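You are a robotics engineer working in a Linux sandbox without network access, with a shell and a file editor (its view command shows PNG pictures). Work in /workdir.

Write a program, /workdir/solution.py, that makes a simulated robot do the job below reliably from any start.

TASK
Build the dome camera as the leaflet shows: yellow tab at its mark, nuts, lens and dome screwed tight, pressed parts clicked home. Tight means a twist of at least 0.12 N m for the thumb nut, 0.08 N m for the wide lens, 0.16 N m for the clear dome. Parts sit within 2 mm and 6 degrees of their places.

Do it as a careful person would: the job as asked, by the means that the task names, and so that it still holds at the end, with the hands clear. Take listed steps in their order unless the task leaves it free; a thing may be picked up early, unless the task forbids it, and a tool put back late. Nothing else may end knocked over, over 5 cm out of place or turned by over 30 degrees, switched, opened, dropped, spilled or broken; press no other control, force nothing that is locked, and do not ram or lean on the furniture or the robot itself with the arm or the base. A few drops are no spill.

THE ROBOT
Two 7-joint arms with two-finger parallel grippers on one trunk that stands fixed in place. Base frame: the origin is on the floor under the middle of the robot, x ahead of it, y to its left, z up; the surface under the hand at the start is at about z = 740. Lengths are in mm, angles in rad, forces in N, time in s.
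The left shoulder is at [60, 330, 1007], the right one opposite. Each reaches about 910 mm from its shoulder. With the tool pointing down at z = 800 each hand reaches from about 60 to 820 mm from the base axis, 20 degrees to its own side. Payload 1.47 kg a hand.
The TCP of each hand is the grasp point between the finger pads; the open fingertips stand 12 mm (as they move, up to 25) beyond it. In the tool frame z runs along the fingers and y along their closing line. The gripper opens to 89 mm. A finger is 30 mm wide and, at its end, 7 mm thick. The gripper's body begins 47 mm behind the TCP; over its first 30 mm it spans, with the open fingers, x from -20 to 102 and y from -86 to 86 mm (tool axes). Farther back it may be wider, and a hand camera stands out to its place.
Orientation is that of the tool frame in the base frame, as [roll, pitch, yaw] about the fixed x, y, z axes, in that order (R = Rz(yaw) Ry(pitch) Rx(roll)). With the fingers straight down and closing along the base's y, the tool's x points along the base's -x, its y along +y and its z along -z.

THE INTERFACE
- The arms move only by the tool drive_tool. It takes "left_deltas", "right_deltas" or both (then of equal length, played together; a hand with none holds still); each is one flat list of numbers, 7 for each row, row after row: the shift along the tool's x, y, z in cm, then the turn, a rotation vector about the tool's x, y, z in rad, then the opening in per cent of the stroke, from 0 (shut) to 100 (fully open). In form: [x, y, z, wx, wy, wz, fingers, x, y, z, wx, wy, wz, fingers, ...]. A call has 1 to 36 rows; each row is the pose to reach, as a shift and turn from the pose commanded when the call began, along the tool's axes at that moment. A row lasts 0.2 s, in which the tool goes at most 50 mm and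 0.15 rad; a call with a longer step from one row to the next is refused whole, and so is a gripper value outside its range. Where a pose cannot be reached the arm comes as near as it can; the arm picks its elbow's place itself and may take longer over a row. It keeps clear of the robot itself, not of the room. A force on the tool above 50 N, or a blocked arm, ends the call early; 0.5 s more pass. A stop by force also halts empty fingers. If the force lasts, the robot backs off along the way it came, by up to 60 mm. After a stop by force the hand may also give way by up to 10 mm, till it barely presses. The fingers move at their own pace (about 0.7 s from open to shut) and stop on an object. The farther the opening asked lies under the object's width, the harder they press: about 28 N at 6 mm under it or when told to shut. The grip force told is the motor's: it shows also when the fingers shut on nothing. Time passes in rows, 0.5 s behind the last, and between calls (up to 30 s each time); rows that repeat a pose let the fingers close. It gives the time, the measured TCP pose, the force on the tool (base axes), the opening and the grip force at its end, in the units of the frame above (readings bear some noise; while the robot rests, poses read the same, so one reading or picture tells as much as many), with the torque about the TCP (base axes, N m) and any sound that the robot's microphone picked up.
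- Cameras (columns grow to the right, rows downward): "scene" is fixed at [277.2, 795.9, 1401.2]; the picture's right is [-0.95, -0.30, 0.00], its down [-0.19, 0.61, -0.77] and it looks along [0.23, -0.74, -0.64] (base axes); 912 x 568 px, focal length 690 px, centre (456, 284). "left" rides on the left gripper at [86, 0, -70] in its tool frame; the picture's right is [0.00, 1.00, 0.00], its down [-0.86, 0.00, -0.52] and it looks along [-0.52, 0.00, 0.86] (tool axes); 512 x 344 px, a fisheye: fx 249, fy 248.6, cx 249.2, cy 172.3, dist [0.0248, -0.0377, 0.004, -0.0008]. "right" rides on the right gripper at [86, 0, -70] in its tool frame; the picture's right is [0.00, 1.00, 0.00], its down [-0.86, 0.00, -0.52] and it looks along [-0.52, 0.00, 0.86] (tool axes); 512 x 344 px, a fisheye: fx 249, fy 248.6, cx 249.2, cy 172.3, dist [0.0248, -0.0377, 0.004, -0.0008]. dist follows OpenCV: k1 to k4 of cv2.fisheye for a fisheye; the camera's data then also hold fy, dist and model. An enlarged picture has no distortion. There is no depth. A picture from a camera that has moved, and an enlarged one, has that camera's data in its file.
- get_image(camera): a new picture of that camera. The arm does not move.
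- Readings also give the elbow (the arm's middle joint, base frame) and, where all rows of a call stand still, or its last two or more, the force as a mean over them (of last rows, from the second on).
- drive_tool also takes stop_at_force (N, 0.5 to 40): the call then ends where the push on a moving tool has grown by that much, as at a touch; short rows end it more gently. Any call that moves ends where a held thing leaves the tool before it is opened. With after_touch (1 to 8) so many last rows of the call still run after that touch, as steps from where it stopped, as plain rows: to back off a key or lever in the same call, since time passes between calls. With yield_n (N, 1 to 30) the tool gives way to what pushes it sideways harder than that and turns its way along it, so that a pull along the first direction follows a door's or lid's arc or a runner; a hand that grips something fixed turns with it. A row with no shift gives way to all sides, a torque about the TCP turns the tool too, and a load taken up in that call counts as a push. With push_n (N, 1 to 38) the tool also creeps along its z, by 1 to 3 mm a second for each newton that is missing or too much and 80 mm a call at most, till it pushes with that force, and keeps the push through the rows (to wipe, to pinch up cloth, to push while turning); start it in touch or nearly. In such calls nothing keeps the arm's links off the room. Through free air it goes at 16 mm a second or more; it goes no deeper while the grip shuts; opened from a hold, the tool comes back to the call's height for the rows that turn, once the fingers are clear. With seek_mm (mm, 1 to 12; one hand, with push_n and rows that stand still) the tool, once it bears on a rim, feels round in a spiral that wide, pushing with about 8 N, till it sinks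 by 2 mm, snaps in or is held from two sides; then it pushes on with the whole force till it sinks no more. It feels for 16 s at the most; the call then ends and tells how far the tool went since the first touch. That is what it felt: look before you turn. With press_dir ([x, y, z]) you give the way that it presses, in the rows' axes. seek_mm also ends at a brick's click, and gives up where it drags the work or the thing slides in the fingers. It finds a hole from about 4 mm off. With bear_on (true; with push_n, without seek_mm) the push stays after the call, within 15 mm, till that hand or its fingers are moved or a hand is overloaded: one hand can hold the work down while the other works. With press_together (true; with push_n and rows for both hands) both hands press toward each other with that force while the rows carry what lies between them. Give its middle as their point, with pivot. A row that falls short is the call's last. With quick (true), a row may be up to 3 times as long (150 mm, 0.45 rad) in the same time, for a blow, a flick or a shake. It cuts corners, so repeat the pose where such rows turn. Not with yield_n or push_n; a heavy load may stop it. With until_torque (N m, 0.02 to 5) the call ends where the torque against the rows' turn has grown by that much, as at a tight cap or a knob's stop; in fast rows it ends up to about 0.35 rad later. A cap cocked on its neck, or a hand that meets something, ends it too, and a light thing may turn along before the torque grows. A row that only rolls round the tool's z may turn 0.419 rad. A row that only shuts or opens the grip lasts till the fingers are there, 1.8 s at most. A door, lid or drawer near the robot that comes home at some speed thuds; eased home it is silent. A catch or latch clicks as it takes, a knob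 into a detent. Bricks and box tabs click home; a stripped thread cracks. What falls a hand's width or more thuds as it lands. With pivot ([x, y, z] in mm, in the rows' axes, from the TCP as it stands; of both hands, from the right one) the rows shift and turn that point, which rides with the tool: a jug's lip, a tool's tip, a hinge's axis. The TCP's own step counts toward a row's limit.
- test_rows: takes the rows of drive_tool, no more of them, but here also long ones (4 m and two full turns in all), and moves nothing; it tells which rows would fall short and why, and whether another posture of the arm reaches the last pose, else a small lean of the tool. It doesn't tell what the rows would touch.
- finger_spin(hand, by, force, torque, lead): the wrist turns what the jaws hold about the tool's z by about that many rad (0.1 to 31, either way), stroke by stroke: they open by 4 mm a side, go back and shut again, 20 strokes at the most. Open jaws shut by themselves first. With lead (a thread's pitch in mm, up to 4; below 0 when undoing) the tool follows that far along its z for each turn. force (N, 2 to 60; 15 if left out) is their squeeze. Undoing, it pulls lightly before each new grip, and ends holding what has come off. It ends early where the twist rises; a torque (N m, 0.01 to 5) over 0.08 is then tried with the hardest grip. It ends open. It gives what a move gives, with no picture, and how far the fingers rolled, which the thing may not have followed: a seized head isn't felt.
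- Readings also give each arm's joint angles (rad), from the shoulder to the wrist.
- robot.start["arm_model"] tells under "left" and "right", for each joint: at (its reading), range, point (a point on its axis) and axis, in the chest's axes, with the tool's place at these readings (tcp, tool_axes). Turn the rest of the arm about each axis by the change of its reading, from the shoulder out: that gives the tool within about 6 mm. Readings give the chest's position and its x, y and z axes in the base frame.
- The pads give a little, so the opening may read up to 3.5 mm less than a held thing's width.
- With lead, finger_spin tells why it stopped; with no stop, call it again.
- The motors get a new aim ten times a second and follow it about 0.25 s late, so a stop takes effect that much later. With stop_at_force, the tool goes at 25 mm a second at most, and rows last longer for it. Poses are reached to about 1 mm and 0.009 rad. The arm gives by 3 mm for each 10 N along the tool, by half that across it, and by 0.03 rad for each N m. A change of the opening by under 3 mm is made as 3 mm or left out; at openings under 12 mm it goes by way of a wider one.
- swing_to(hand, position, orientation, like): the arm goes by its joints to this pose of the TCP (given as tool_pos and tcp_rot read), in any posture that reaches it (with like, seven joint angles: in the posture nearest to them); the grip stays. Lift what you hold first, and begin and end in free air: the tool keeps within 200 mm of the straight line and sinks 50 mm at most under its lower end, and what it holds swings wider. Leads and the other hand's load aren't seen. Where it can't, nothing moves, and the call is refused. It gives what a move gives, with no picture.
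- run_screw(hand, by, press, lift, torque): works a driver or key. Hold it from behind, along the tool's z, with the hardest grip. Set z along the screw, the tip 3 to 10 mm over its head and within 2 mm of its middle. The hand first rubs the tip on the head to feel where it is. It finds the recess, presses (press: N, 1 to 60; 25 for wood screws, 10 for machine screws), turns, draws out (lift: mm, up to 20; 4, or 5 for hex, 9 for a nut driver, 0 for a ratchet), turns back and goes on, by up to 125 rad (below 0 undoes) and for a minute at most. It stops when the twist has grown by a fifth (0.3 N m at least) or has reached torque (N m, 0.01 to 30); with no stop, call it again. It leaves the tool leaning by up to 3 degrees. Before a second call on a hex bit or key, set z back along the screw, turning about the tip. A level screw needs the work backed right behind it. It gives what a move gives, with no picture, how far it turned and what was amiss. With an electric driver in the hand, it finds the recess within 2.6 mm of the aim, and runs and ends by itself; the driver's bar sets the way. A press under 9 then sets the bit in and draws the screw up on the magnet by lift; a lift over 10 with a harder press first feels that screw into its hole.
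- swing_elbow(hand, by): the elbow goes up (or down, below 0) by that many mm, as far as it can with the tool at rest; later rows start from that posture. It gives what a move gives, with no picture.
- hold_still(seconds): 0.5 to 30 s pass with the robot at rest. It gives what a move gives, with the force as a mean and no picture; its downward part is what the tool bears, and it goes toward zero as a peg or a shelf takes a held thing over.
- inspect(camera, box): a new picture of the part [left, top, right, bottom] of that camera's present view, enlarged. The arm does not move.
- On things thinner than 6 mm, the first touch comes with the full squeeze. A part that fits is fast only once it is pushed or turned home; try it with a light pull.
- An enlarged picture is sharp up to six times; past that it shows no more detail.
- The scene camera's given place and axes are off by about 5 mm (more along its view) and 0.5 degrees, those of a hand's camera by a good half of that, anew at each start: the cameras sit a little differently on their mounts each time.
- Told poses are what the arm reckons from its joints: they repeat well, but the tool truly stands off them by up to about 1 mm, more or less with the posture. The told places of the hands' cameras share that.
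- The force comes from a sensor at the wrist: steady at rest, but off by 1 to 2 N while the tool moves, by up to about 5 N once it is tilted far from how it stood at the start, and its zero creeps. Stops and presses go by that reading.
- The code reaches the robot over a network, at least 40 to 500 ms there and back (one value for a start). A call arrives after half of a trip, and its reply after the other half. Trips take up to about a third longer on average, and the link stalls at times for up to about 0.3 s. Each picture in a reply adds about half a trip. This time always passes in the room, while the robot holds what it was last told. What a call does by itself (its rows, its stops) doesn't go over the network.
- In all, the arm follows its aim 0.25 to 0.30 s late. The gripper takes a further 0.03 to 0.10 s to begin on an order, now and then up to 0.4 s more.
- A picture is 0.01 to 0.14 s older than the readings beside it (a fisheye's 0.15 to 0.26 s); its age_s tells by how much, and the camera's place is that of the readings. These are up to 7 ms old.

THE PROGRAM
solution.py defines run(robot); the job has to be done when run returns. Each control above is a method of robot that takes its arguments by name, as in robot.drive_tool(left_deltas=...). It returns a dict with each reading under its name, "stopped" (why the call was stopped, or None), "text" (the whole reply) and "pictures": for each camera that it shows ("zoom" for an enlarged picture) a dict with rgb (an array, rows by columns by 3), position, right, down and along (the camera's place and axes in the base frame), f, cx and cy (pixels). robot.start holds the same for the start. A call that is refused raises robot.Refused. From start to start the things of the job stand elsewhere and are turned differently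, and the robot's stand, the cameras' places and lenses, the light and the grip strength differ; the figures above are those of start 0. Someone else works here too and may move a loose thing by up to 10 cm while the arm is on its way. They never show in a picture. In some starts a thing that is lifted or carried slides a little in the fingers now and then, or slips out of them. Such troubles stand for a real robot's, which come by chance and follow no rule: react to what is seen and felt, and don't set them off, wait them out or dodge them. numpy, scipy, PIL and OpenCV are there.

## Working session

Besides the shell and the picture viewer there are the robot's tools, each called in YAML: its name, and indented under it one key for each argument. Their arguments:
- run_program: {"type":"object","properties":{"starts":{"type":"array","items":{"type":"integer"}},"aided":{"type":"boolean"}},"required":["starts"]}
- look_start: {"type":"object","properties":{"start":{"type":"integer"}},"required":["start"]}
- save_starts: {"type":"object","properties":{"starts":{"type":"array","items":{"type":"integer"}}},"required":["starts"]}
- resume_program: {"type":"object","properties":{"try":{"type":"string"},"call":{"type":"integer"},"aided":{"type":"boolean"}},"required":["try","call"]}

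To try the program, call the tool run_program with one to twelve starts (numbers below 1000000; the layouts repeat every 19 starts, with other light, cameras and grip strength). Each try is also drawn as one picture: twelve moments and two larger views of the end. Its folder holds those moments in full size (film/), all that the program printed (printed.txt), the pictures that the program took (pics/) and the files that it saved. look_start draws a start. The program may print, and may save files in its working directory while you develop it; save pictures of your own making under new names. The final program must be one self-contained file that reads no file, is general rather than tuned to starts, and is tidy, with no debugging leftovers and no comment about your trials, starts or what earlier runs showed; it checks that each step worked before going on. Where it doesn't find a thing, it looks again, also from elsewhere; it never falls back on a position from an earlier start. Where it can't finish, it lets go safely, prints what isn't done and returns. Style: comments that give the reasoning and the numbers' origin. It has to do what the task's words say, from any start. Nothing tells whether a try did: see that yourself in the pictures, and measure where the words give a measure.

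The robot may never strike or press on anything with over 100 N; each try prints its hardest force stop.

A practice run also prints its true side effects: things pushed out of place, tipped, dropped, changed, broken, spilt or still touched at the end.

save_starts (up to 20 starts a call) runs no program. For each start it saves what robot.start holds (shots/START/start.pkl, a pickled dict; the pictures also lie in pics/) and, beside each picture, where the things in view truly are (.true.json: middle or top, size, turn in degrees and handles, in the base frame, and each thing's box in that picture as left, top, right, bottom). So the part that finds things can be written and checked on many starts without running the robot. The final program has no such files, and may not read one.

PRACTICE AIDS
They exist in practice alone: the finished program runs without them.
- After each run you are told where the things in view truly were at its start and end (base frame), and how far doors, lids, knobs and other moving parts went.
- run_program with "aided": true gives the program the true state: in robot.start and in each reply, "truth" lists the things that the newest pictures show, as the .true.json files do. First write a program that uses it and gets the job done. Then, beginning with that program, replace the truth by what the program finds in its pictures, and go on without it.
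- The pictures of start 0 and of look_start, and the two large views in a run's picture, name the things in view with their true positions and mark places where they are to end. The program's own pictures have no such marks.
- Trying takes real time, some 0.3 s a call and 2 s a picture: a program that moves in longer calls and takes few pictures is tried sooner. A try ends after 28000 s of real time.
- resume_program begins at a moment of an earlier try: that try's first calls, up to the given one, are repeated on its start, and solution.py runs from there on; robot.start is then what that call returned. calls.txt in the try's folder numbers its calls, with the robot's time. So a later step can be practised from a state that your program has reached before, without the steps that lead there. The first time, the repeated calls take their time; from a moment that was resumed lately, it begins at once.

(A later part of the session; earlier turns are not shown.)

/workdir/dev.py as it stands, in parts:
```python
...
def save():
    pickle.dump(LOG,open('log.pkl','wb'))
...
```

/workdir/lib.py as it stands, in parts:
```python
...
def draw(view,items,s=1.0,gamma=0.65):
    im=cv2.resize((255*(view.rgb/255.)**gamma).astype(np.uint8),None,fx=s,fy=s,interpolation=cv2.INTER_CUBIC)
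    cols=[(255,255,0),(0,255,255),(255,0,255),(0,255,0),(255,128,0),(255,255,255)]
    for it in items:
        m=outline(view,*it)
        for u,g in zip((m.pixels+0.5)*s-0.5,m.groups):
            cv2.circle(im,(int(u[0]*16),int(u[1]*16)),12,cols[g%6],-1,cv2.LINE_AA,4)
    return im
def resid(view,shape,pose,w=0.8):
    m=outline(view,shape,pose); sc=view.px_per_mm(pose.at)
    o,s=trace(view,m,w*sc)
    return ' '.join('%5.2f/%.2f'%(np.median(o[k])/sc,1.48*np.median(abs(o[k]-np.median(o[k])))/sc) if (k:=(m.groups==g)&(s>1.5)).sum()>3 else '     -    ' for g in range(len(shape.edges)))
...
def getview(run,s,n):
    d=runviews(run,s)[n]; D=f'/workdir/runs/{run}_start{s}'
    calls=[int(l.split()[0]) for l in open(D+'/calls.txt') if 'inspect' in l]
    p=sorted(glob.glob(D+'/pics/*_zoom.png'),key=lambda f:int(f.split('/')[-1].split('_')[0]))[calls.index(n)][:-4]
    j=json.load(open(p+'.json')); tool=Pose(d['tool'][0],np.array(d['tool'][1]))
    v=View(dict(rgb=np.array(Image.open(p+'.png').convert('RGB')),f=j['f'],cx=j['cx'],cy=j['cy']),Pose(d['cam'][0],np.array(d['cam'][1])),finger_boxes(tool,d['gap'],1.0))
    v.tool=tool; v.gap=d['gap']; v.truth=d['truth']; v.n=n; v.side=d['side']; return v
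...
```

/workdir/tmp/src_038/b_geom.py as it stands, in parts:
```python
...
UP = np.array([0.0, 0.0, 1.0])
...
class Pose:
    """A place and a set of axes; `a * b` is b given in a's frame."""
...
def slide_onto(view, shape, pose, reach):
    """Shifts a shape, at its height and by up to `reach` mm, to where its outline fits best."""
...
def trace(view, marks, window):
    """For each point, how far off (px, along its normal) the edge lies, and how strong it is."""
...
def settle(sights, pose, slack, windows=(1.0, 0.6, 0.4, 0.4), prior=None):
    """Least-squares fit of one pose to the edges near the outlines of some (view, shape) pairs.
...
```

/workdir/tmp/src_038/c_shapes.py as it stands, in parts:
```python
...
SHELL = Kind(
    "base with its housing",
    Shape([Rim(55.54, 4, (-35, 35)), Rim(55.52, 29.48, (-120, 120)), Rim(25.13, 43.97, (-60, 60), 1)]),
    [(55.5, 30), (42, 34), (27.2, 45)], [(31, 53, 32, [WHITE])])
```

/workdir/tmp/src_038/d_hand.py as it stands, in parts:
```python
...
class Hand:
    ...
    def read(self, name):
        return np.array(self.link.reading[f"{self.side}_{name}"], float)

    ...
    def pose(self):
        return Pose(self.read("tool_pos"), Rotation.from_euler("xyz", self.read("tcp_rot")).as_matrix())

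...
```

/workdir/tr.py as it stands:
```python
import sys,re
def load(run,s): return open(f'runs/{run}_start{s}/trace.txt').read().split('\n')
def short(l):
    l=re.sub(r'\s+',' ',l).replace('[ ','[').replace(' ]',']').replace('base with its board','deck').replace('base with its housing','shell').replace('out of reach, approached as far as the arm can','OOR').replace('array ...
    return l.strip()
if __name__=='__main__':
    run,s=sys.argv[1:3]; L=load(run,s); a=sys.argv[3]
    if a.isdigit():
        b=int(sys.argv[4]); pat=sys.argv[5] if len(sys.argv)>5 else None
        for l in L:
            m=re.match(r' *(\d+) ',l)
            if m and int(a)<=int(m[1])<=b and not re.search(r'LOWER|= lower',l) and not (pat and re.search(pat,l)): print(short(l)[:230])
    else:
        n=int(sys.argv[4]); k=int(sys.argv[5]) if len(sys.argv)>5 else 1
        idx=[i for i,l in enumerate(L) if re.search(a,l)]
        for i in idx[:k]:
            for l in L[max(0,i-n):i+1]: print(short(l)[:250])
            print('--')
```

```bash
cd /workdir && for s in 48 50 52 53; do echo == $s; grep -A14 "HOLD_DOWN" runs/038_start$s/trace.txt | grep -v "LOWER\|= lower" | grep "push_=" | cut -c1-130; done; python3 tr.py 038 53 346 362
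```

```text
== 48
 232  472.1     . R 6 [519.8  -1.1 784.9] y-0.91 l0.52 w-1.75 s-0.14 g0.0/23 [-2.4 -1.5  9.4] push_=12 bear_=True  
 360  726.9     . R 6 [530.   -3.8 784.2] y-0.79 l0.53 w-2.10 s-0.35 g0.0/23 [-5.1 -2.8 11.6] push_=12 bear_=True  
 530 1049.0     . R 6 [532.1  -1.8 783.9] y-0.75 l0.53 w-2.28 s-0.50 g0.0/23 [-4.4 -3.5 10.8] push_=12 bear_=True  
== 50
 346  722.4     . R 6 [573.2 -30.3 784.4] y-0.58 l0.53 w-3.04 s-1.00 g0.0/22 [-4.7 -4.5 11.8] push_=12 bear_=True  
 473  983.7     . R 6 [551.6  -6.6 784.3] y-1.00 l0.52 w-1.17 s0.40 g0.0/22 [-4.6 -3.5 11.4] push_=12 bear_=True  
 602 1244.6     . R 6 [543.   14.7 783.7] y-1.22 l0.53 w-0.76 s0.54 g0.0/22 [-4.4 -3.6 10.8] push_=12 bear_=True  
== 52
 234  502.4     . L 6 [573.2  28.9 784.5] y0.74 l0.53 w-2.36 s-0.49 g0.0/19 [-5.8  4.3 13.3] push_=12 bear_=True  
 429  889.0     . R 6 [564.1 -20.5 785. ] y-1.02 l0.53 w-1.19 s0.38 g0.0/23 [-4.5 -5.2 10.8] push_=12 bear_=True  
 551 1144.3     . R 6 [573.  -24.9 784.9] y-0.79 l0.53 w-2.14 s-0.33 g0.0/23 [-4.6 -4.7 11. ] push_=12 bear_=True  
== 53
 229  533.5     . R 6 [527.1 -71.3 784.6] y-0.94 l0.52 w-2.58 s-0.88 g0.0/22 [-4.8 -2.3 11.3] push_=12 bear_=True  
 446 1023.2     . L 6 [524.4 -31.1 784.2] y0.86 l0.53 w-1.73 s-0.11 g0.0/22 [-4.2  3.6 10.8] push_=12 bear_=True  
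 572 1312.5     . R 6 [505.  -60.1 784.1] y-1.24 l0.53 w0.16 s1.51 g0.0/23 [-3.6 -1.4 11.6] push_=12 bear_=True  
346 800.2 FIT deck view 346 [574.04 -57.49 738.67] yaw -157.1 lean 0.001 sup 0.81 n 241 moved [5.47 -4.81 -1.09] 12.4 true-fit [-0.04 -0.51 1.33] yaw 0.1
346 800.2 TIGHTEN left thumb nut@[-29.55 -23.1 16.7]
347 803.2 . L 5 [594.8 -15.6 787.5] y-1.73 l0.00 w1.86 s-0.13 g20.4/0 [0.4 0.9 0.5]
347 803.2 twist -0.011
348 804.6 . L 1 [594.7 -15.6 787.6] y-1.73 l0.00 w1.86 s-0.13 g15.2/28 [0.6 1.1 0.6]
348 804.6 HOLD_DOWN right 1.064
349 810.1 . R 23 [378.9 -380.3 979.1] y-0.51 l0.52 w-2.52 s0.27 g0.0/22 [-0.2 -0.1 0.]
350 811.5 . R 2 [378.9 -380.5 1022.7] y-0.51 l0.52 w-2.49 s0.30 g0.0/22 [-0.4 -0.2 0.1]
351 813.4 . SWING right [0.7 -1.09 -0.88 2.51 -0.35 1.19 -2.49] -> [0.02 -0.67 -0.42 2.52 0.27 1.17 -3.06] want [-0.47 -0.57 -0.02 2.59 0.56 1.17 -3.05] [0.5 0.2 -0.8]
352 814.7 . R 2 [377.8 -380.5 979.6] y-0.51 l0.52 w-3.06 s-0.28 g0.0/23 [-0.3 -0.3 0.4]
353 816.0 . R 2 [378.4 -381.1 986.7] y-0.51 l0.52 w-3.04 s-0.25 g0.0/23 [-0.3 -0.4 0.2]
354 817.2 . SWING right [0.13 -0.69 -0.54 2.61 0.2 1.05 -3.04] -> [0.11 -0.68 -0.52 2.61 0.22 1.05 -3.05] want [-0.47 -0.57 -0.02 2.59 0.56 1.17 -3.05] [0. -0.1 0.]
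355 818.5 . R 2 [378.1 -380.5 979.6] y-0.51 l0.52 w-3.06 s-0.27 g0.0/23 [-0.1 -0.1 0.4]
356 821.6 . R 10 [534.2 -128.5 854.4] y-0.81 l0.52 w-2.86 s-0.93 g0.0/22 [-0.4 -0.5 0.1]
357 823.2 . R 3 [534.4 -128.6 855.8] y-0.68 l0.52 w-3.01 s-0.95 g0.0/23 [-0.6 -0.4 0.1]
358 824.9 . SWING right [0.92 0.16 -0.52 2.34 1.07 0.35 -3.01] -> [0.36 0.14 0.04 2.36 0.94 0.28 -2.92] want [0.39 0.14 0.01 2.36 0.95 0.29 -2.93] [0.4 -0.2 0.2]
359 826.4 . R 3 [534.3 -128.7 854.5] y-0.61 l0.52 w-3.00 s-0.87 g0.0/23 [-0.3 -0.2 0.1]
359 826.4 TROUBLE hold_down the right hand does not reach its place
359 826.4 WITHDRAW
360 827.8 . L 1 [594.6 -15.4 787.6] y-1.73 l0.00 w1.86 s-0.13 g23.2/0 [0.5 0.9 0.8]
361 829.7 . L 5 [594.9 -15. 832.6] y-1.73 l0.00 w1.87 s-0.11 g23.2/0 [0.2 1. 0.4]
362 830.8 . R 1 [534.3 -128.6 854.6] y-0.61 l0.52 w-3.00 s-0.87 g0.0/22 [-0.4 -0.1 0.2]
```

```bash
cd /workdir && grep -h "FIT base with its housing" runs/038_start*/trace.txt | sed 's/base with its housing//; s/  */ /g' | cut -c1-170; for s in 47 52; do python3 tr.py 038 $s "TROUBLE find_work" 14 | cut -c1-200; done
```

```text
1272 2442.1 FIT view 1272 [ 516.78 -103.74 740.63] yaw -12.5 lean 0.000 sup 0.31 n 146 moved [-0.16 0.46 0.26] -0.0 true-fit [-0.78 -1.26 -0.63] yaw -1.5
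1320 2535.3 FIT view 1320 [ 517.11 -104.4 740.88] yaw -0.0 lean 0.003 sup 0.53 n 146 moved [ 0.28 0.23 -1.76] -0.0 true-fit [-1.11 -0.6 -0.88] yaw -14.0
1336 2557.9 FIT view 1336 [ 516.91 -104.06 740.75] yaw -0.0 lean 0.000 sup 0.68 n 146 moved [-0.2 0.34 -0.13] -0.0 true-fit [-0.91 0.06 -0.75] yaw -14.0
1161 2171.5 FIT view 1161 [562.44 26.59 740.7 ] yaw 86.3 lean 0.000 sup 0.84 n 146 moved [ 0.27 -0.13 0.66] -0.0 true-fit [ 0.56 0.41 -0.7 ] yaw -0.3
1177 2194.9 FIT view 1177 [562.42 27.01 739.89] yaw 86.3 lean 0.001 sup 0.87 n 146 moved [-0.02 0.41 -0.81] 0.0 true-fit [ 0.58 -0.01 0.11] yaw -0.3
1186 2210.9 FIT view 1186 [562.46 26.99 740.06] yaw 86.3 lean 0.000 sup 0.83 n 146 moved [ 0.04 -0.02 0.17] -0.0 true-fit [ 0.54 0.01 -0.06] yaw -0.3
1193 2221.3 FIT view 1193 [562.37 27.08 740.17] yaw 86.3 lean 0.000 sup 0.73 n 102 moved [-0.09 0.1 0.11] -0.0 true-fit [ 0.63 -0.08 -0.17] yaw -0.3
1206 2237.9 FIT view 1206 [562.52 27.14 740.1 ] yaw 86.3 lean 0.000 sup 0.79 n 102 moved [ 0.15 0.06 -0.07] 0.0 true-fit [ 0.48 -0.14 -0.1 ] yaw -0.3
1215 2252.6 FIT view 1215 [562.31 27.16 739.79] yaw 86.3 lean 0.000 sup 0.80 n 102 moved [-0.21 0.02 -0.31] 0.0 true-fit [ 0.69 -0.16 0.21] yaw -0.3
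1226 2270.1 FIT view 1226 [562.51 27.26 740.16] yaw 86.3 lean 0.000 sup 0.77 n 102 moved [0.2 0.11 0.37] -0.0 true-fit [ 0.49 -0.26 -0.16] yaw -0.3
1281 2385.8 FIT view 1281 [562.7 26.91 740.14] yaw 86.3 lean 0.000 sup 0.79 n 102 moved [ 0.18 -0.36 -0.02] -0.0 true-fit [ 0.3 0.09 -0.14] yaw 10.7
1233 2414.5 FIT view 1233 [506.32 85.12 740.88] yaw 84.6 lean 0.000 sup 0.88 n 146 moved [ 0.14 -0.1 1.44] 0.0 true-fit [-0.32 -0.12 -0.88] yaw 0.4
1249 2438.5 FIT view 1249 [506.31 85.21 740.18] yaw 84.6 lean 0.000 sup 0.86 n 146 moved [-0.01 0.09 -0.71] -0.0 true-fit [-0.31 -0.21 -0.18] yaw 0.4
1263 2465.7 FIT view 1263 [506.16 85.63 740.12] yaw 84.6 lean 0.000 sup 0.79 n 146 moved [-0.15 0.42 -0.05] -0.0 true-fit [-0.16 -0.63 -0.12] yaw 0.4
1270 2476.7 FIT view 1270 [506.02 85.48 739.84] yaw 84.6 lean 0.000 sup 0.72 n 102 moved [-0.14 -0.15 -0.28] -0.0 true-fit [-0.02 -0.48 0.16] yaw 0.4
1282 2492.9 FIT view 1282 [506.39 85.17 739.87] yaw 84.6 lean 0.000 sup 0.71 n 102 moved [ 0.37 -0.31 0.03] -0.0 true-fit [-0.39 -0.17 0.13] yaw 0.4
1294 2515.6 FIT view 1294 [506.28 84.88 740.14] yaw 84.6 lean 0.000 sup 0.73 n 102 moved [-0.11 -0.29 0.27] -0.0 true-fit [-0.28 0.12 -0.14] yaw 0.4
1302 2529.6 FIT view 1302 [505.78 84.77 740.36] yaw 84.6 lean 0.000 sup 0.85 n 102 moved [-0.5 -0.11 0.22] -0.0 true-fit [ 0.22 0.23 -0.36] yaw 0.4
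1351 2648.0 FIT view 1351 [506.75 83.96 740.41] yaw 84.6 lean 0.000 sup 0.78 n 102 moved [ 0.97 -0.81 0.05] -0.0 true-fit [ 0.25 0.04 -0.41] yaw 2.4
1026 2005.0 FIT view 1026 [581.24 24.29 741.04] yaw 76.8 lean 0.000 sup 0.82 n 146 moved [-0.24 -0.13 0.74] 0.0 true-fit [ 0.76 -0.29 -1.04] yaw 0.2
1043 2029.2 FIT view 1043 [581.59 24.39 739.95] yaw 76.8 lean 0.000 sup 0.83 n 146 moved [ 0.35 0.09 -1.09] 0.0 true-fit [ 0.41 -0.39 0.05] yaw 0.2
1054 2050.7 FIT view 1054 [581.8 24.23 739.74] yaw 76.8 lean 0.000 sup 0.82 n 146 moved [ 0.22 -0.15 -0.22] -0.0 true-fit [ 0.2 -0.23 0.26] yaw 0.2
1064 2065.8 FIT view 1064 [581.83 24.33 739.97] yaw 76.8 lean 0.000 sup 0.78 n 102 moved [0.03 0.1 0.23] 0.0 true-fit [ 0.17 -0.33 0.03] yaw 0.2
1076 2081.1 FIT view 1076 [581.86 24.3 739.63] yaw 76.8 lean 0.000 sup 0.73 n 102 moved [ 0.03 -0.04 -0.34] -0.0 true-fit [ 0.14 -0.3 0.37] yaw 0.2
1098 2134.0 FIT view 1098 [581.78 24.64 739.76] yaw 76.8 lean 0.000 sup 0.72 n 102 moved [-0.08 0.34 0.13] 0.0 true-fit [ 0.22 -0.64 0.24] yaw 0.2
1106 2148.2 FIT view 1106 [581.46 24.21 739.82] yaw 76.8 lean 0.000 sup 0.76 n 102 moved [-0.31 -0.43 0.06] 0.0 true-fit [ 0.54 -0.21 0.18] yaw 0.2
1161 2267.1 FIT view 1161 [577.87 24.07 740.19] yaw 76.8 lean 0.000 sup 0.69 n 102 moved [-3.59 -0.15 0.37] -0.0 true-fit [ 0.13 -0.07 -0.19] yaw 10.2
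 992 1863.4 FIT view 992 [559.74 -62.29 740.98] yaw 99.7 lean 0.000 sup 0.83 n 146 moved [0.41 0.08 0.34] 0.0 true-fit [-0.74 0.29 -0.98] yaw 0.3
1007 1886.1 FIT view 1007 [559.21 -62.81 740.12] yaw 99.7 lean 0.000 sup 0.85 n 146 moved [-0.53 -0.52 -0.87] 0.0 true-fit [-0.21 -0.19 -0.12] yaw -0.7
1016 1903.0 FIT view 1016 [559.42 -62.38 740.03] yaw 99.7 lean 0.000 sup 0.80 n 146 moved [ 0.21 0.43 -0.09] -0.0 true-fit [-0.42 -0.62 -0.03] yaw -0.7
1024 1915.0 FIT view 1024 [559.55 -62.39 740.28] yaw 99.7 lean 0.000 sup 0.73 n 102 moved [ 0.13 -0.01 0.25] -0.0 true-fit [-0.55 -0.61 -0.28] yaw -0.7
1036 1929.4 FIT view 1036 [559.61 -62.4 740.22] yaw 99.7 lean 0.000 sup 0.75 n 102 moved [ 0.06 -0.01 -0.05] 0.0 true-fit [-0.61 0.4 -0.22] yaw -0.7
1045 1945.5 FIT view 1045 [559.6 -62.5 740.27] yaw 99.7 lean 0.000 sup 0.74 n 102 moved [-0.01 -0.11 0.04] -0.0 true-fit [-0.6 0.5 -0.27] yaw -0.7
1056 1962.2 FIT view 1056 [559.36 -62.59 740.48] yaw 99.7 lean 0.000 sup 0.73 n 102 moved [-0.24 -0.09 0.21] 0.0 true-fit [-0.36 -0.41 -0.48] yaw 0.3
1113 2084.3 FIT view 1113 [559.89 -63.3 740.41] yaw 99.7 lean 0.000 sup 0.73 n 102 moved [ 0.53 -0.71 -0.07] -0.0 true-fit [ 0.11 0.3 -0.41] yaw -0.7
 931 1851.0 FIT view 931 [606.43 4.37 740.73] yaw 77.4 lean 0.001 sup 0.29 n 146 moved [ 0.26 0.19 -0.85] -0.0 true-fit [-0.43 -1.37 -0.73] yaw -0.4
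 979 1947.4 FIT view 979 [606.66 3.53 741.11] yaw 0.0 lean 0.001 sup 0.83 n 146 moved [-0.16 -1.14 -0.41] 0.0 true-fit [-0.66 -0.53 -1.11] yaw 77.0
 993 1969.3 FIT view 993 [606.56 3.07 740.14] yaw 0.0 lean 0.000 sup 0.81 n 146 moved [-0.09 -0.45 -0.97] -0.0 true-fit [-0.56 -0.07 -0.14] yaw 77.0
1007 1998.8 FIT view 1007 [606.11 3.64 740.93] yaw 0.0 lean 0.000 sup 0.75 n 146 moved [-0.45 0.57 0.79] 0.0 true-fit [-0.11 -0.64 -0.93] yaw 77.0
1014 2009.9 FIT view 1014 [606.15 3.96 740.82] yaw 0.0 lean 0.000 sup 0.47 n 102 moved [ 0.04 0.32 -0.11] -0.0 true-fit [-0.15 -0.96 -0.82] yaw 77.0
1027 2027.4 FIT view 1027 [606.41 3.82 740.86] yaw 0.0 lean 0.000 sup 0.64 n 102 moved [ 0.26 -0.14 0.04] 0.0 true-fit [-0.41 -0.82 -0.86] yaw 77.0
1036 2043.6 FIT view 1036 [606.43 3.97 740.95] yaw 0.0 lean 0.000 sup 0.75 n 102 moved [0.02 0.15 0.09] -0.0 true-fit [-0.43 -0.97 -0.95] yaw 77.0
1047 2061.9 FIT view 1047 [606.15 3.76 740.85] yaw 0.0 lean 0.000 sup 0.68 n 102 moved [-0.28 -0.21 -0.1 ] 0.0 true-fit [-0.15 -0.76 -0.85] yaw 77.0
1105 2189.6 FIT view 1105 [606.06 2.77 740.8 ] yaw 0.0 lean 0.000 sup 0.66 n 102 moved [-0.09 -0.99 -0.05] 0.0 true-fit [-0.06 -0.77 -0.8 ] yaw 83.0
 987 2181.5 FIT view 987 [543.85 -45.8 740.9 ] yaw 57.8 lean 0.000 sup 0.86 n 146 moved [0.37 0.21 0.76] -0.0 true-fit [ 0.15 0.8 -0.9 ] yaw 0.2
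1001 2204.7 FIT view 1001 [543.58 -45.9 740.05] yaw 57.8 lean 0.000 sup 0.86 n 146 moved [-0.27 -0.1 -0.86] 0.0 true-fit [ 0.42 0.9 -0.05] yaw 0.2
1014 2231.7 FIT view 1014 [543.81 -44.77 740.3 ] yaw 57.8 lean 0.000 sup 0.86 n 146 moved [0.23 1.13 0.25] -0.0 true-fit [ 0.19 -0.23 -0.3 ] yaw 0.2
1021 2244.5 FIT view 1021 [543.83 -44.58 740.06] yaw 57.8 lean 0.000 sup 0.75 n 102 moved [ 0.02 0.18 -0.23] -0.0 true-fit [ 0.17 -0.42 -0.06] yaw 0.2
1035 2266.7 FIT view 1035 [543.8 -44.82 740.05] yaw 57.8 lean 0.000 sup 0.71 n 102 moved [-0.03 -0.24 -0.01] -0.0 true-fit [ 0.2 -1.18 -0.05] yaw 0.2
1047 2292.7 FIT view 1047 [543.78 -46. 740.17] yaw 57.8 lean 0.000 sup 0.81 n 102 moved [-0.02 -1.17 0.12] 0.0 true-fit [ 0.22 -0. -0.17] yaw 0.2
1058 2313.4 FIT view 1058 [543.5 -46. 740.25] yaw 57.8 lean 0.000 sup 0.74 n 102 moved [-0.28 -0. 0.08] -0.0 true-fit [-0.5 1. -0.25] yaw -0.8
1115 2456.7 FIT view 1115 [543.46 -46.61 740.13] yaw 57.8 lean 0.000 sup 0.78 n 102 moved [-0.03 -0.61 -0.12] -0.0 true-fit [-0.46 0.61 -0.13] yaw 4.2
1264 2430.9 . R 15 [517.4 -104.2 809.6] y-2.31 l0.00 w-0.40 s-0.03 g54.0/28 [-1. -0.1 -0.7] stop_=4
1264 2430.9 = lower 0.183
1265 2432.2 . R 3 [516.4 -104.5 810.] y-2.31 l0.00 w-0.40 s-0.02 g54.0/28 [-1.1 0. -0.6]
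1266 2433.6 . R 3 [516.5 -104.6 808.9] y-2.31 l0.00 w-0.40 s-0.02 g54.0/28 [-1.1 0. -0.5]
1267 2435.0 . R 3 [517.1 -104.2 809.] y-2.31 l0.00 w-0.40 s-0.02 g54.0/28 [-1.1 -0.1 -0.5]
1267 2435.0 LOWER [516.86 -104.54 799.42] y47.5 1.200 5.500
1268 2437.3 . R 9 [517.2 -104.1 803.5] y-2.31 l0.00 w-0.39 s-0.02 g54.0/28 [-1.1 -0.3 0.8] stop_=4 STOP row 8: force
1268 2437.3 = lower 4.083
1268 2437.3 = insert True
1269 2438.5 . R 1 [517.2 -104.2 803.5] y-2.32 l0.01 w-0.40 s-0.04 g62.4/0 [-1.1 -0.2 0.1]
1270 2440.3 . R 5 [517. -104.6 840.1] y-2.32 l0.01 w-0.39 s-0.03 g62.4/0 [-1. -0.2 0.]
1270 2440.3 FIND_FITTED right housing@[0 0 4]
1271 2442.1 . R 5 [492.7 -129.9 839.7] y-2.32 l0.00 w-0.40 s-0.01 g62.4/0 [-1.1 0.1 0.]
1272 2442.1 FIT shell view 1272 [516.78 -103.74 740.63] yaw -12.5 lean 0.000 sup 0.31 n 146 moved [-0.16 0.46 0.26] -0.0 true-fit [-0.78 -1.26 -0.63] yaw -1.5
1272 2442.1 TROUBLE find_work the shell is not where it was
--
924 1836.5 INSERT right housing@[0 0 4] [606.33 3.38 804.04] y92.4
925 1839.8 . R 4 [605.6 2.9 877.6] y-1.53 l0.00 w-1.00 s0.07 g54.1/28 [-0.4 -0.5 -1.2]
925 1839.8 LOWER [606.33 3.38 811.04] y92.4 5
926 1843.6 . R 15 [606.5 3.6 811.5] y-1.53 l0.01 w-1.00 s0.07 g54.1/27 [-0.3 -0.6 -1.2] stop_=4
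926 1843.6 = lower 0.462
926 1843.6 LOWER [606.33 3.38 801.04] y92.4 1.200 5.500
927 1846.2 . R 10 [606.7 3.8 803.8] y-1.53 l0.00 w-0.99 s0.07 g54.1/28 [-0.8 -1. -0.1] stop_=4 STOP row 10: force
927 1846.2 = lower 2.762
927 1846.2 = insert True
928 1847.4 . R 1 [606.7 3.8 803.8] y-1.53 l0.00 w-0.99 s0.07 g62.0/0 [-0.3 -0.6 -0.5]
929 1849.2 . R 5 [606.9 3.5 841.2] y-1.53 l0.00 w-0.99 s0.07 g62.0/0 [-0.3 -0.5 -0.6]
929 1849.2 FIND_FITTED right housing@[0 0 4]
930 1851.0 . R 5 [608.3 -29.9 840.7] y-1.53 l0.00 w-1.04 s0.07 g62.0/0 [-0.3 -0.5 -0.8]
931 1851.0 FIT shell view 931 [606.43 4.37 740.73] yaw 77.4 lean 0.001 sup 0.29 n 146 moved [0.26 0.19 -0.85] -0.0 true-fit [-0.43 -1.37 -0.73] yaw -0.4
931 1851.0 TROUBLE find_work the shell is not where it was
--
```

```bash
cd /workdir && cat > t32.py <<'E'
from lib import *
ims=[]
for s,n,at in ((47,1272,(516,-105,740)),(52,931,(606,3,740)),(52,1014,(606,3,740))):
    v=getview('038',s,n)
    for dz in (0,0.5,1,1.5,2,3):
        p=slide_onto(v,SHELL.shape,Pose(np.array(at)+dz*UP),10)
        f=settle([(v,SHELL.shape)],p,(5,5,0.3,1e-3,1e-3,1e-3))
        print(s,n,dz,p.at,f.pose.at,'%.2f'%f.support,resid(v,SHELL.shape,f.pose,2))
    f=settle([(v,SHELL.shape)],Pose(at),(5,5,2,0.03,0.03,1e-3),(2,1.5,1,0.6,0.4)); print(f.pose.at,f.pose.lean,f.support)
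    ims.append(cv2.resize(draw(v,[(SHELL.shape,Pose(at))]),(600,600)))
Image.fromarray(np.concatenate(ims,1)).save('tmp/a.png')
E
python3 t32.py; python3 tr.py 038 52 979 1007 | cut -c1-170 | head -30
```

```text
979 1947.4 FIT shell view 979 [606.66 3.53 741.11] yaw 0.0 lean 0.001 sup 0.83 n 146 moved [-0.16 -1.14 -0.41] 0.0 true-fit [-0.66 -0.53 -1.11] yaw 77.0
980 1947.4 FIT housing view 980 [606.74 3.55 745.44] yaw -0.0 lean 0.003 sup 0.80 n 146 moved [-0.08 -1.12 -0.07] -0.0
980 1947.4 = find_fitted [0.09 0.02 0.34] y-0.0
980 1947.4 PRESS_HOME left housing@[0 0 4]
981 1950.2 . L 6 [606.7 4.1 841.2] y0.26 l0.01 w-2.24 s0.10 g56.8/0 [0.6 0.1 1.]
982 1952.8 . L 9 [606.2 3.6 803.6] y0.26 l0.01 w-2.23 s0.11 g56.8/0 [0.7 0.2 1.6] stop_=4
983 1955.2 . L 8 [606.3 2.8 799.4] y0.26 l0.00 w-2.23 s0.11 g56.8/0 [0.2 0.6 2.5] stop_=4 STOP row 8: force
984 1956.6 . L 3 [606.3 2.6 799.2] y0.26 l0.00 w-2.23 s0.11 g57.1/0 [0.5 0.5 5.2]
985 1958.0 . L 3 [606.3 2.8 799.] y0.26 l0.00 w-2.23 s0.11 g57.8/1 [-0.1 0.3 8.9]
986 1959.3 . L 3 [606.3 3.2 798.9] y0.26 l0.01 w-2.23 s0.11 g58.1/3 [-0.4 0.7 12.5]
987 1960.7 . L 3 [606.2 3.1 798.6] y0.26 l0.01 w-2.23 s0.11 g58.7/4 [-0.6 1.5 16.4]
988 1962.6 . L 3 [605.9 3.7 798.4] y0.27 l0.01 w-2.23 s0.11 g55.4/9 [-0.3 1.7 20.] heard: snap
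989 1964.6 . L 3 [606.1 3. 799.3] y0.27 l0.01 w-2.23 s0.11 g58.1/0 [0.9 0.2 1.]
990 1965.7 . L 1 [606.2 3. 799.3] y0.27 l0.01 w-2.23 s0.11 g66.0/0 [1.1 0.2 1.]
991 1967.5 . L 5 [606.1 2.8 839.6] y0.27 l0.01 w-2.23 s0.10 g66.0/0 [0.8 0. 1.2]
991 1967.5 FIND_FITTED left housing@[0 0 4]
992 1969.3 . L 5 [640.7 12.7 839.4] y0.27 l0.01 w-2.28 s0.10 g66.0/0 [1.2 0.1 1.4]
993 1969.3 FIT shell view 993 [606.56 3.07 740.14] yaw 0.0 lean 0.000 sup 0.81 n 146 moved [-0.09 -0.45 -0.97] -0.0 true-fit [-0.56 -0.07 -0.14] yaw 77.0
994 1969.3 FIT housing view 994 [606.67 3.11 744.1] yaw -0.0 lean 0.004 sup 0.80 n 146 moved [0.01 -0.42 -1.] -0.0
994 1969.3 = find_fitted [0.11 0.03 -0.03] y-0.0
994 1969.3 DO dome liner@[0 0 41] 5
994 1969.3 PICK Plan(1.4 right dome liner[490. -175. 748.] y1.31 held[0. 0. 27.54] lean0.00 -> ([606.56, 3.07, 782.14]), 1.57))
995 1975.2 . L 16 [381.2 380.9 980.2] y1.83 l0.01 w-1.44 s0.03 g66.0/0 [1. -0.1 1.1]
996 1981.0 . R 23 [490. -174.6 826.7] y1.91 l0.00 w1.78 s0.20 g60.7/0 [-0.3 -0.5 -0.8]
997 1983.6 . R 9 [490.4 -174.3 826.9] y1.31 l0.00 w2.34 s0.16 g60.7/0 [-0.3 -0.4 -0.8]
998 1984.8 . R 2 [490.4 -174.4 834.2] y1.31 l0.00 w2.33 s0.15 g60.7/0 [-0.4 -0.3 -0.9]
999 1986.6 . SWING right [-0.35 0.21 0.7 2.26 -0.2 0.73 2.33] -> [0.36 0.16 -0.01 2.27 0. 0.72 2.17] want [0.35 0.17 -0. 2.27 -0. 0.7 2.18] [0. 0.1 0.2]
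1000 1987.8 . R 2 [490.5 -174.2 826.4] y1.31 l0.00 w2.18 s-0.00 g60.7/0 [-0.3 -0.3 -0.5]
1001 1987.8 FIT dome liner view 1001 [491.66 -173.91 748.52] yaw 75.0 lean 0.000 sup 0.72 n 134 moved [1.51 0.61 0.43] 0.0 true-fit [-0.66 -1.09 -0.52] yaw 74.0
1001 1987.8 CLOSE_ON right [491.66 -173.91 776.06] y-105.0 53Traceback (most recent call last):
  File "/workdir/t32.py", line 4, in <module>
    v=getview('038',s,n)
  File "/workdir/lib.py", line 40, in getview
    p=sorted(glob.glob(D+'/pics/*_zoom.png'),key=lambda f:int(f.split('/')[-1].split('_')[0]))[calls.index(n)][:-4]
                                                                                               ~~~~~~~~~~~^^^
ValueError: 1272 is not in list
```

View /workdir/tmp/a.png

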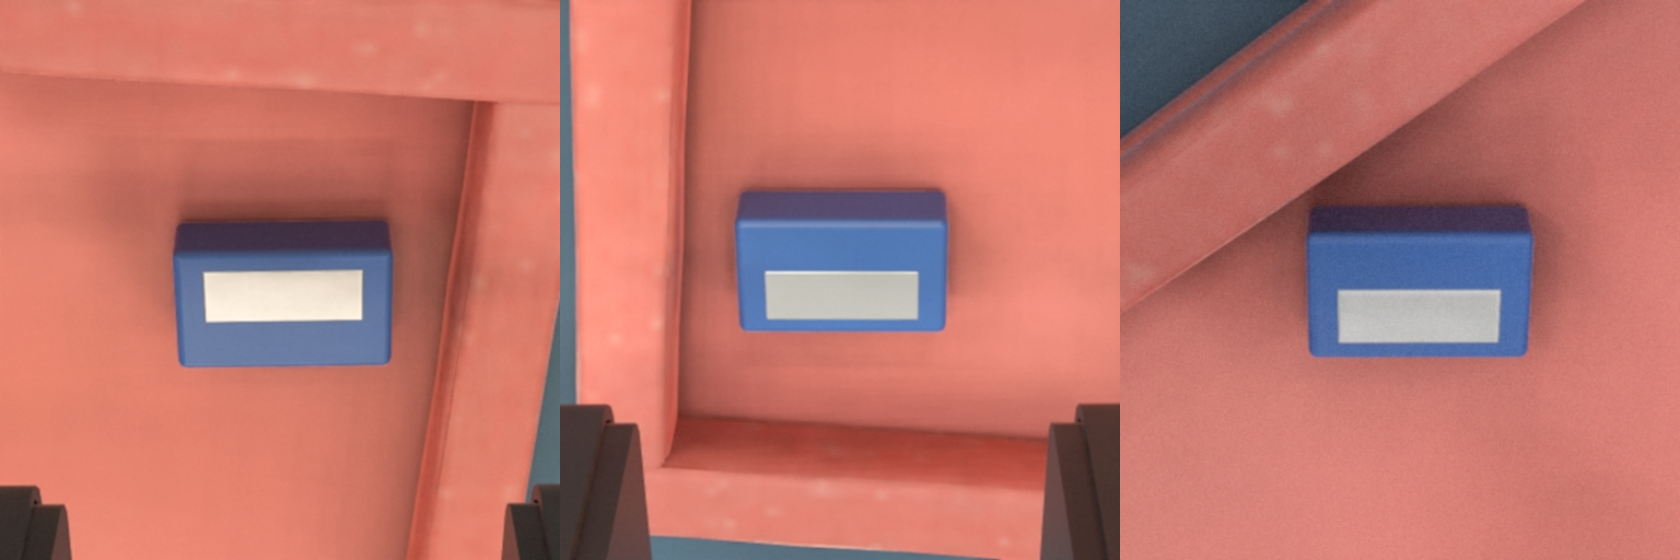

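```bash
cd /workdir && grep -c REFUSED runs/038_start*/trace.txt; grep -n "inspect" runs/038_start47/calls.txt | tail -5 | cut -c1-100; grep -c inspect runs/038_start47/calls.txt; ls runs/038_start47/pics/*_zoom.png | wc -l; python3 - <<'E'
import json
print([json.loads(l)['n'] for l in open('/workdir/runs/038_start47/views.jsonl')][-5:])
E
```

```text
runs/038_start47/trace.txt:1
runs/038_start48/trace.txt:6
runs/038_start49/trace.txt:0
runs/038_start50/trace.txt:0
runs/038_start51/trace.txt:3
runs/038_start52/trace.txt:0
runs/038_start53/trace.txt:0
runs/038_start54/trace.txt:0
1315:1315 2518.6 s inspect
1319:1319 2535.6 s inspect
1320:1320 2535.9 s inspect
1335:1335 2558.1 s inspect
1336:1336 2558.4 s inspect
199
199
[1316, 1320, 1321, 1336, 1337]
```

```bash
cd /workdir && python3 - <<'E'
s=open('lib.py').read()
s=s.replace("    p=sorted(glob.glob(D+'/pics/*_zoom.png'),key=lambda f:int(f.split('/')[-1].split('_')[0]))[calls.index(n)][:-4]","    ref=sum(1 for l in open(D+'/trace.txt') if 'REFUSED' in l and int(l.split()[0])<n)\n    p=sorted(glob.glob(D+'/pics/*_zoom.png'),key=lambda f:int(f.split('/')[-1].split('_')[0]))[calls.index(n-ref)][:-4]")
open('lib.py','w').write(s)
E
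python3 t32.py
```

```text
47 1272 0 [ 517.53 -104.47  740.  ] [ 517.32 -104.13  740.51] 0.27  0.82/0.49  0.66/0.66 -0.70/0.21
47 1272 0.5 [ 517.5  -104.13  740.5 ] [ 517.09 -104.02  742.07] 0.64  0.93/0.34  0.24/0.14 -0.11/0.08
47 1272 1 [ 517.32 -103.96  741.  ] [ 517.14 -104.03  742.48] 0.79  0.95/0.43  0.13/0.07 -0.09/0.07
47 1272 1.5 [ 517.32 -103.97  741.5 ] [ 517.14 -104.03  742.63] 0.79  0.95/0.44  0.08/0.07 -0.04/0.07
47 1272 2 [ 517.31 -103.97  742.  ] [ 517.15 -104.03  742.72] 0.79  0.84/0.39  0.05/0.05 -0.04/0.08
47 1272 3 [ 517.46 -103.8   743.  ] [ 517.15 -104.02  742.85] 0.78  0.92/0.47 -0.02/0.06 -0.02/0.07
[ 517.24 -103.95  742.8 ] 0.003306193665641023 0.7876712328767124
52 931 0 [606.44   4.45 740.  ] [606.48   4.38 740.81] 0.29  0.76/0.58  0.52/0.50 -0.47/0.18
52 931 0.5 [606.69   4.45 740.5 ] [606.66   4.37 742.02] 0.73  0.82/0.61  0.21/0.14 -0.12/0.07
52 931 1 [606.69   4.45 741.  ] [606.67   4.38 742.35] 0.82  0.80/0.59  0.11/0.09 -0.08/0.06
52 931 1.5 [606.68   4.44 741.5 ] [606.67   4.39 742.5 ] 0.82  0.81/0.60  0.04/0.06 -0.04/0.07
52 931 2 [606.67   4.67 742.  ] [606.68   4.39 742.58] 0.82  0.80/0.62  0.02/0.06 -0.03/0.09
52 931 3 [606.67   4.66 743.  ] [606.67   4.4  742.74] 0.83  0.78/0.63 -0.03/0.06 -0.00/0.07
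[606.68   4.57 742.61] 0.005033998434080498 0.863013698630137
52 1014 0 [606.25   3.71 740.  ] [606.27   3.69 740.08] 0.43  0.60/0.78  0.14/0.79  0.10/0.27
52 1014 0.5 [606.25   3.7  740.5 ] [606.22   3.67 740.6 ] 0.45  0.53/0.75 -0.03/0.66  0.16/0.23
52 1014 1 [606.25   3.7  741.  ] [606.15   3.92 741.33] 0.58  0.70/0.55 -0.02/0.21  0.69/0.30
52 1014 1.5 [606.25   3.7  741.5 ] [606.15   4.03 741.58] 0.54  0.86/0.54 -0.01/0.06  0.91/0.21
52 1014 2 [606.25   3.7  742.  ] [606.15   4.04 741.66] 0.56  0.86/0.54 -0.03/0.05  0.92/0.27
52 1014 3 [606.25   3.69 743.  ] [606.15   4.07 742.05] 0.55  0.91/0.53 -0.13/0.13  0.80/0.62
[606.02   3.84 741.35] 0.01481591287077537 0.547945205479452
```

View /workdir/tmp/a.png

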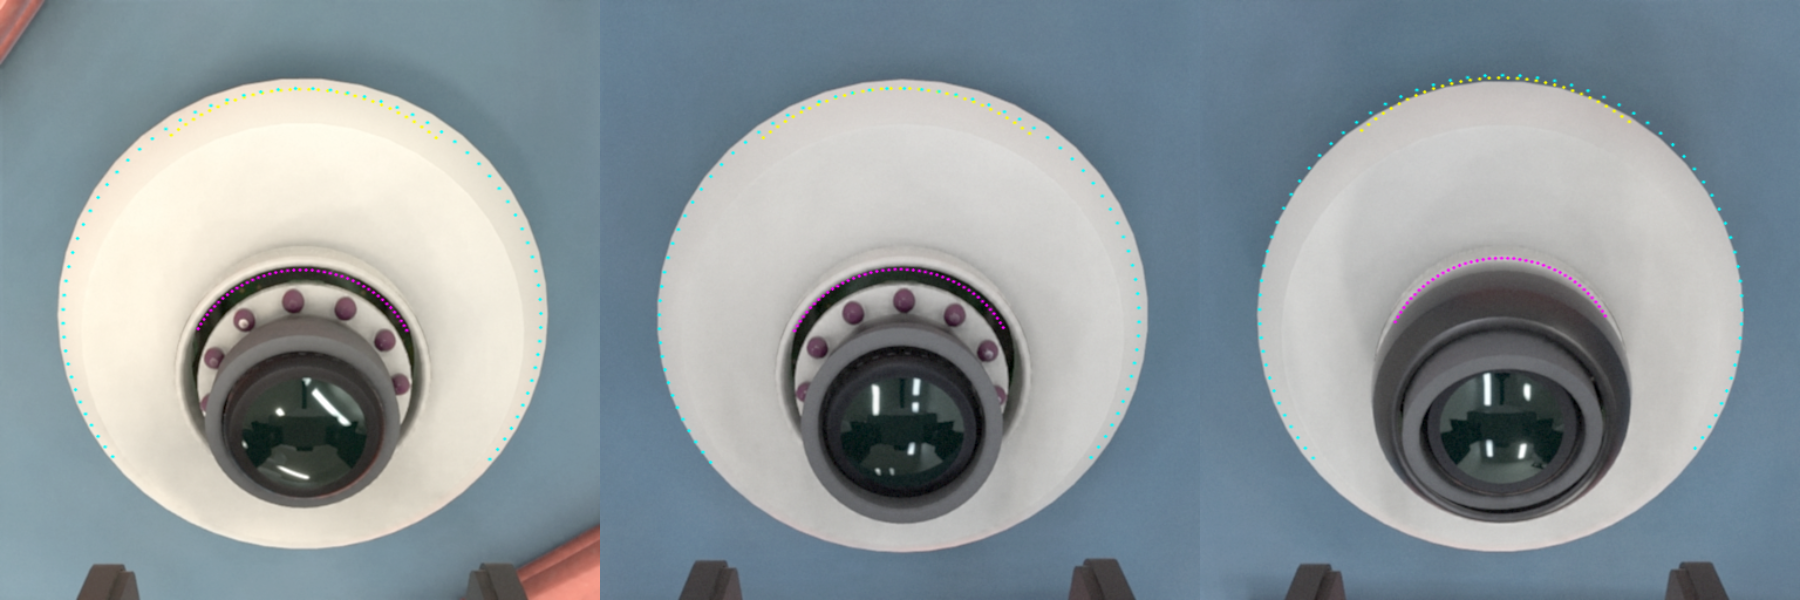

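```bash
cd /workdir && for s in 48 49 50 51 52 53; do echo == $s; python3 - $s <<'E'
import sys,re
L=open(f'/workdir/runs/038_start{sys.argv[1]}/trace.txt').read().split('\n')
last=''
for i,l in enumerate(L):
    if 'TIGHTEN' in l: last=l.split()[4]
    if 'HOLD_DOWN' in l and last!='thumb':
        o=[last,l.split()[4]]
        for m in L[i+1:i+30]:
            if 'SWING' in m: o.append('SW'+re.search(r'-> (\[.*?\])',m)[1].replace('  ',' '))
            elif 'REFUSED' in m: o.append('REF')
            elif (q:=re.search(r'\. [LR] (\d+) .*y(\S+) l(\S+) w(\S+)',m)): o.append(q[4]+('!' if 'out of reach' in m else ''))
            if 'push_' in m: o.append(re.search(r'\[.*?\]',m)[0]); break
        print(*o)
E
done
```

```text
== 48
wide -0.730 -2.15 -2.08 SW[-0.23 -0.85 -0.31 2.72 0.59 1.01 -3.03] -3.03 SW[ 0.15 -0.96 -0.69 2.86 0.22 0.74 -2.83] -2.58 -2.19 SW[ 1.06 -0.44 -0.6  2.58 -0.13 0.17 -1.77] -2.04 -2.23 -2.24 -2.25 -2.26 [534.3  53.3 805.4]
clear -0.732 -2.91 -2.86 SW[ 0.14 -0.98 -0.67 2.85 0.22 0.77 -2.82] -2.81 -2.77 SW[ 0.18 -1.01 -0.71 2.84 0.15 0.77 -2.76] -2.78 -2.51 -2.21 SW[ 1.17 -0.52 -0.78 2.63 -0.49 0.16 -1.52] -1.98 -2.19 -2.20 -2.20 -2.21 [519.   65.7 796.4]
== 49
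wide -0.598 -1.96 -1.91 SW[-0.36 -0.9 -0.17 2.79 0.69 0.95 -2.99] -3.01 -1.83 -2.02 -2.37 SW[ 0.33 -0.24 -0.13 2.94 -0.72 -0.39 -1.2 ] -1.46 -1.60 -1.61 -1.60 -1.60 [473.2 107.7 803.1]
clear -0.601 -0.85 -1.96 -1.91 SW[-0.36 -0.9 -0.17 2.79 0.69 0.96 -3. ] -3.01 0.00 -0.17 -0.47 SW[ 0.56 -0.4 -0.4  2.98 -0.8 -0.25 -1.19] -1.51 -1.55 -1.56 -1.56 -1.57 [457.1 117.7 795.5]
== 50
wide -0.751 -2.22 -2.17 SW[-0.2 -0.83 -0.34 2.71 0.58 1.01 -3.06] -3.06 -3.03 SW[ 0.15 -0.96 -0.69 2.84 0.23 0.78 -2.86] -2.85 -2.59 -2.12 SW[ 1.  -0.38 -0.52 2.47 0.16 0.24 -2.03] -2.42 -2.51 -2.52 -2.52 -2.52 [553.9  50.2 805.1]
clear -0.753 -2.57 -2.52 SW[ 0.13 -0.97 -0.63 2.79 0.25 0.83 -2.82] -2.81 -2.78 SW[ 0.2 -1.01 -0.72 2.82 0.13 0.79 -2.76] -2.79 -2.60 -2.17 SW[ 1.12 -0.47 -0.68 2.54 -0.13 0.21 -1.83] -2.14 -2.29 -2.30 -2.30 -2.31 [538.8  64.  795.6]
== 51
wide -0.855 -2.29 -2.36 -2.29 SW[-0.04 -0.81 -0.48 2.66 0.47 1.04 -3.06] -3.06 -3.01 SW[ 0.35 -1.05 -0.88 2.78 -0.02 0.83 -2.74] -2.76 -2.47 -1.97 SW[ 1.2 -0.29 -0.57 2.37 0.15 0.25 -1.97] -2.52 -2.59 -2.60 -2.61 -2.60 [534.6 -31.9 804.8]
clear -0.858 -2.97 -2.89 SW[ 0.36 -1.06 -0.87 2.77 -0.02 0.85 -2.74] -2.77 -2.72 SW[ 0.36 -1.06 -0.85 2.74 -0.01 0.88 -2.72] -2.76 -2.44 -1.98 SW[ 1.14 -0.32 -0.52 2.44 0.15 0.22 -1.98] -2.50 -2.57 -2.58 -2.58 -2.58 [521.3 -18.8 796.1]
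== 52
wide -0.797 -2.13 -2.06 SW[-0.18 -0.82 -0.36 2.65 0.56 1.08 -3.06] -3.07 -3.02 SW[ 0.33 -1.08 -0.88 2.82 -0.04 0.8 -2.69] -2.71 -2.44 -2.05 SW[ 1.22 -0.32 -0.73 2.32 0.14 0.32 -2.05] -2.54 -2.61 -2.61 -2.61 -2.61 [578.8  31.8 805.6]
clear -0.802 -2.73 -2.70 SW[ 0.32 -1.06 -0.82 2.78 -0.  0.83 -2.68] -2.72 -2.68 SW[ 0.17 -0.94 -0.68 2.77 0.24 0.86 -2.87] -2.85 -2.68 -2.09 SW[ 1.21 -0.41 -0.73 2.36 -0.04 0.34 -1.91] -2.32 -2.41 -2.41 -2.42 -2.42 [566.   45.3 796. ]
== 53
wide -0.818 -2.40 -2.34 SW[-0.07 -0.82 -0.45 2.69 0.5  1.  -3.06] -3.06 -3.01 SW[ 0.34 -1.06 -0.87 2.8 -0.04 0.81 -2.69] -2.71 -2.33 -1.97 SW[ 1.1 -0.29 -0.47 2.5  0.19 0.12 -1.97] -2.31 -2.42 -2.43 -2.44 -2.44 [517.7 -16.6 805. ]
clear -0.819 -1.18 -2.19 -2.13 SW[-0.12 -0.81 -0.41 2.65 0.53 1.06 -3.05] -3.06 -3.02 SW[ 0.34 -1.08 -0.88 2.81 -0.04 0.81 -2.7 ] -2.72 -2.37 -2.06 SW[ 1.16 -0.36 -0.56 2.58 -0.03 0.09 -1.81] -2.10 -2.27 -2.27 -2.33 -2.33 [503.6  -3.5 796.2]
```

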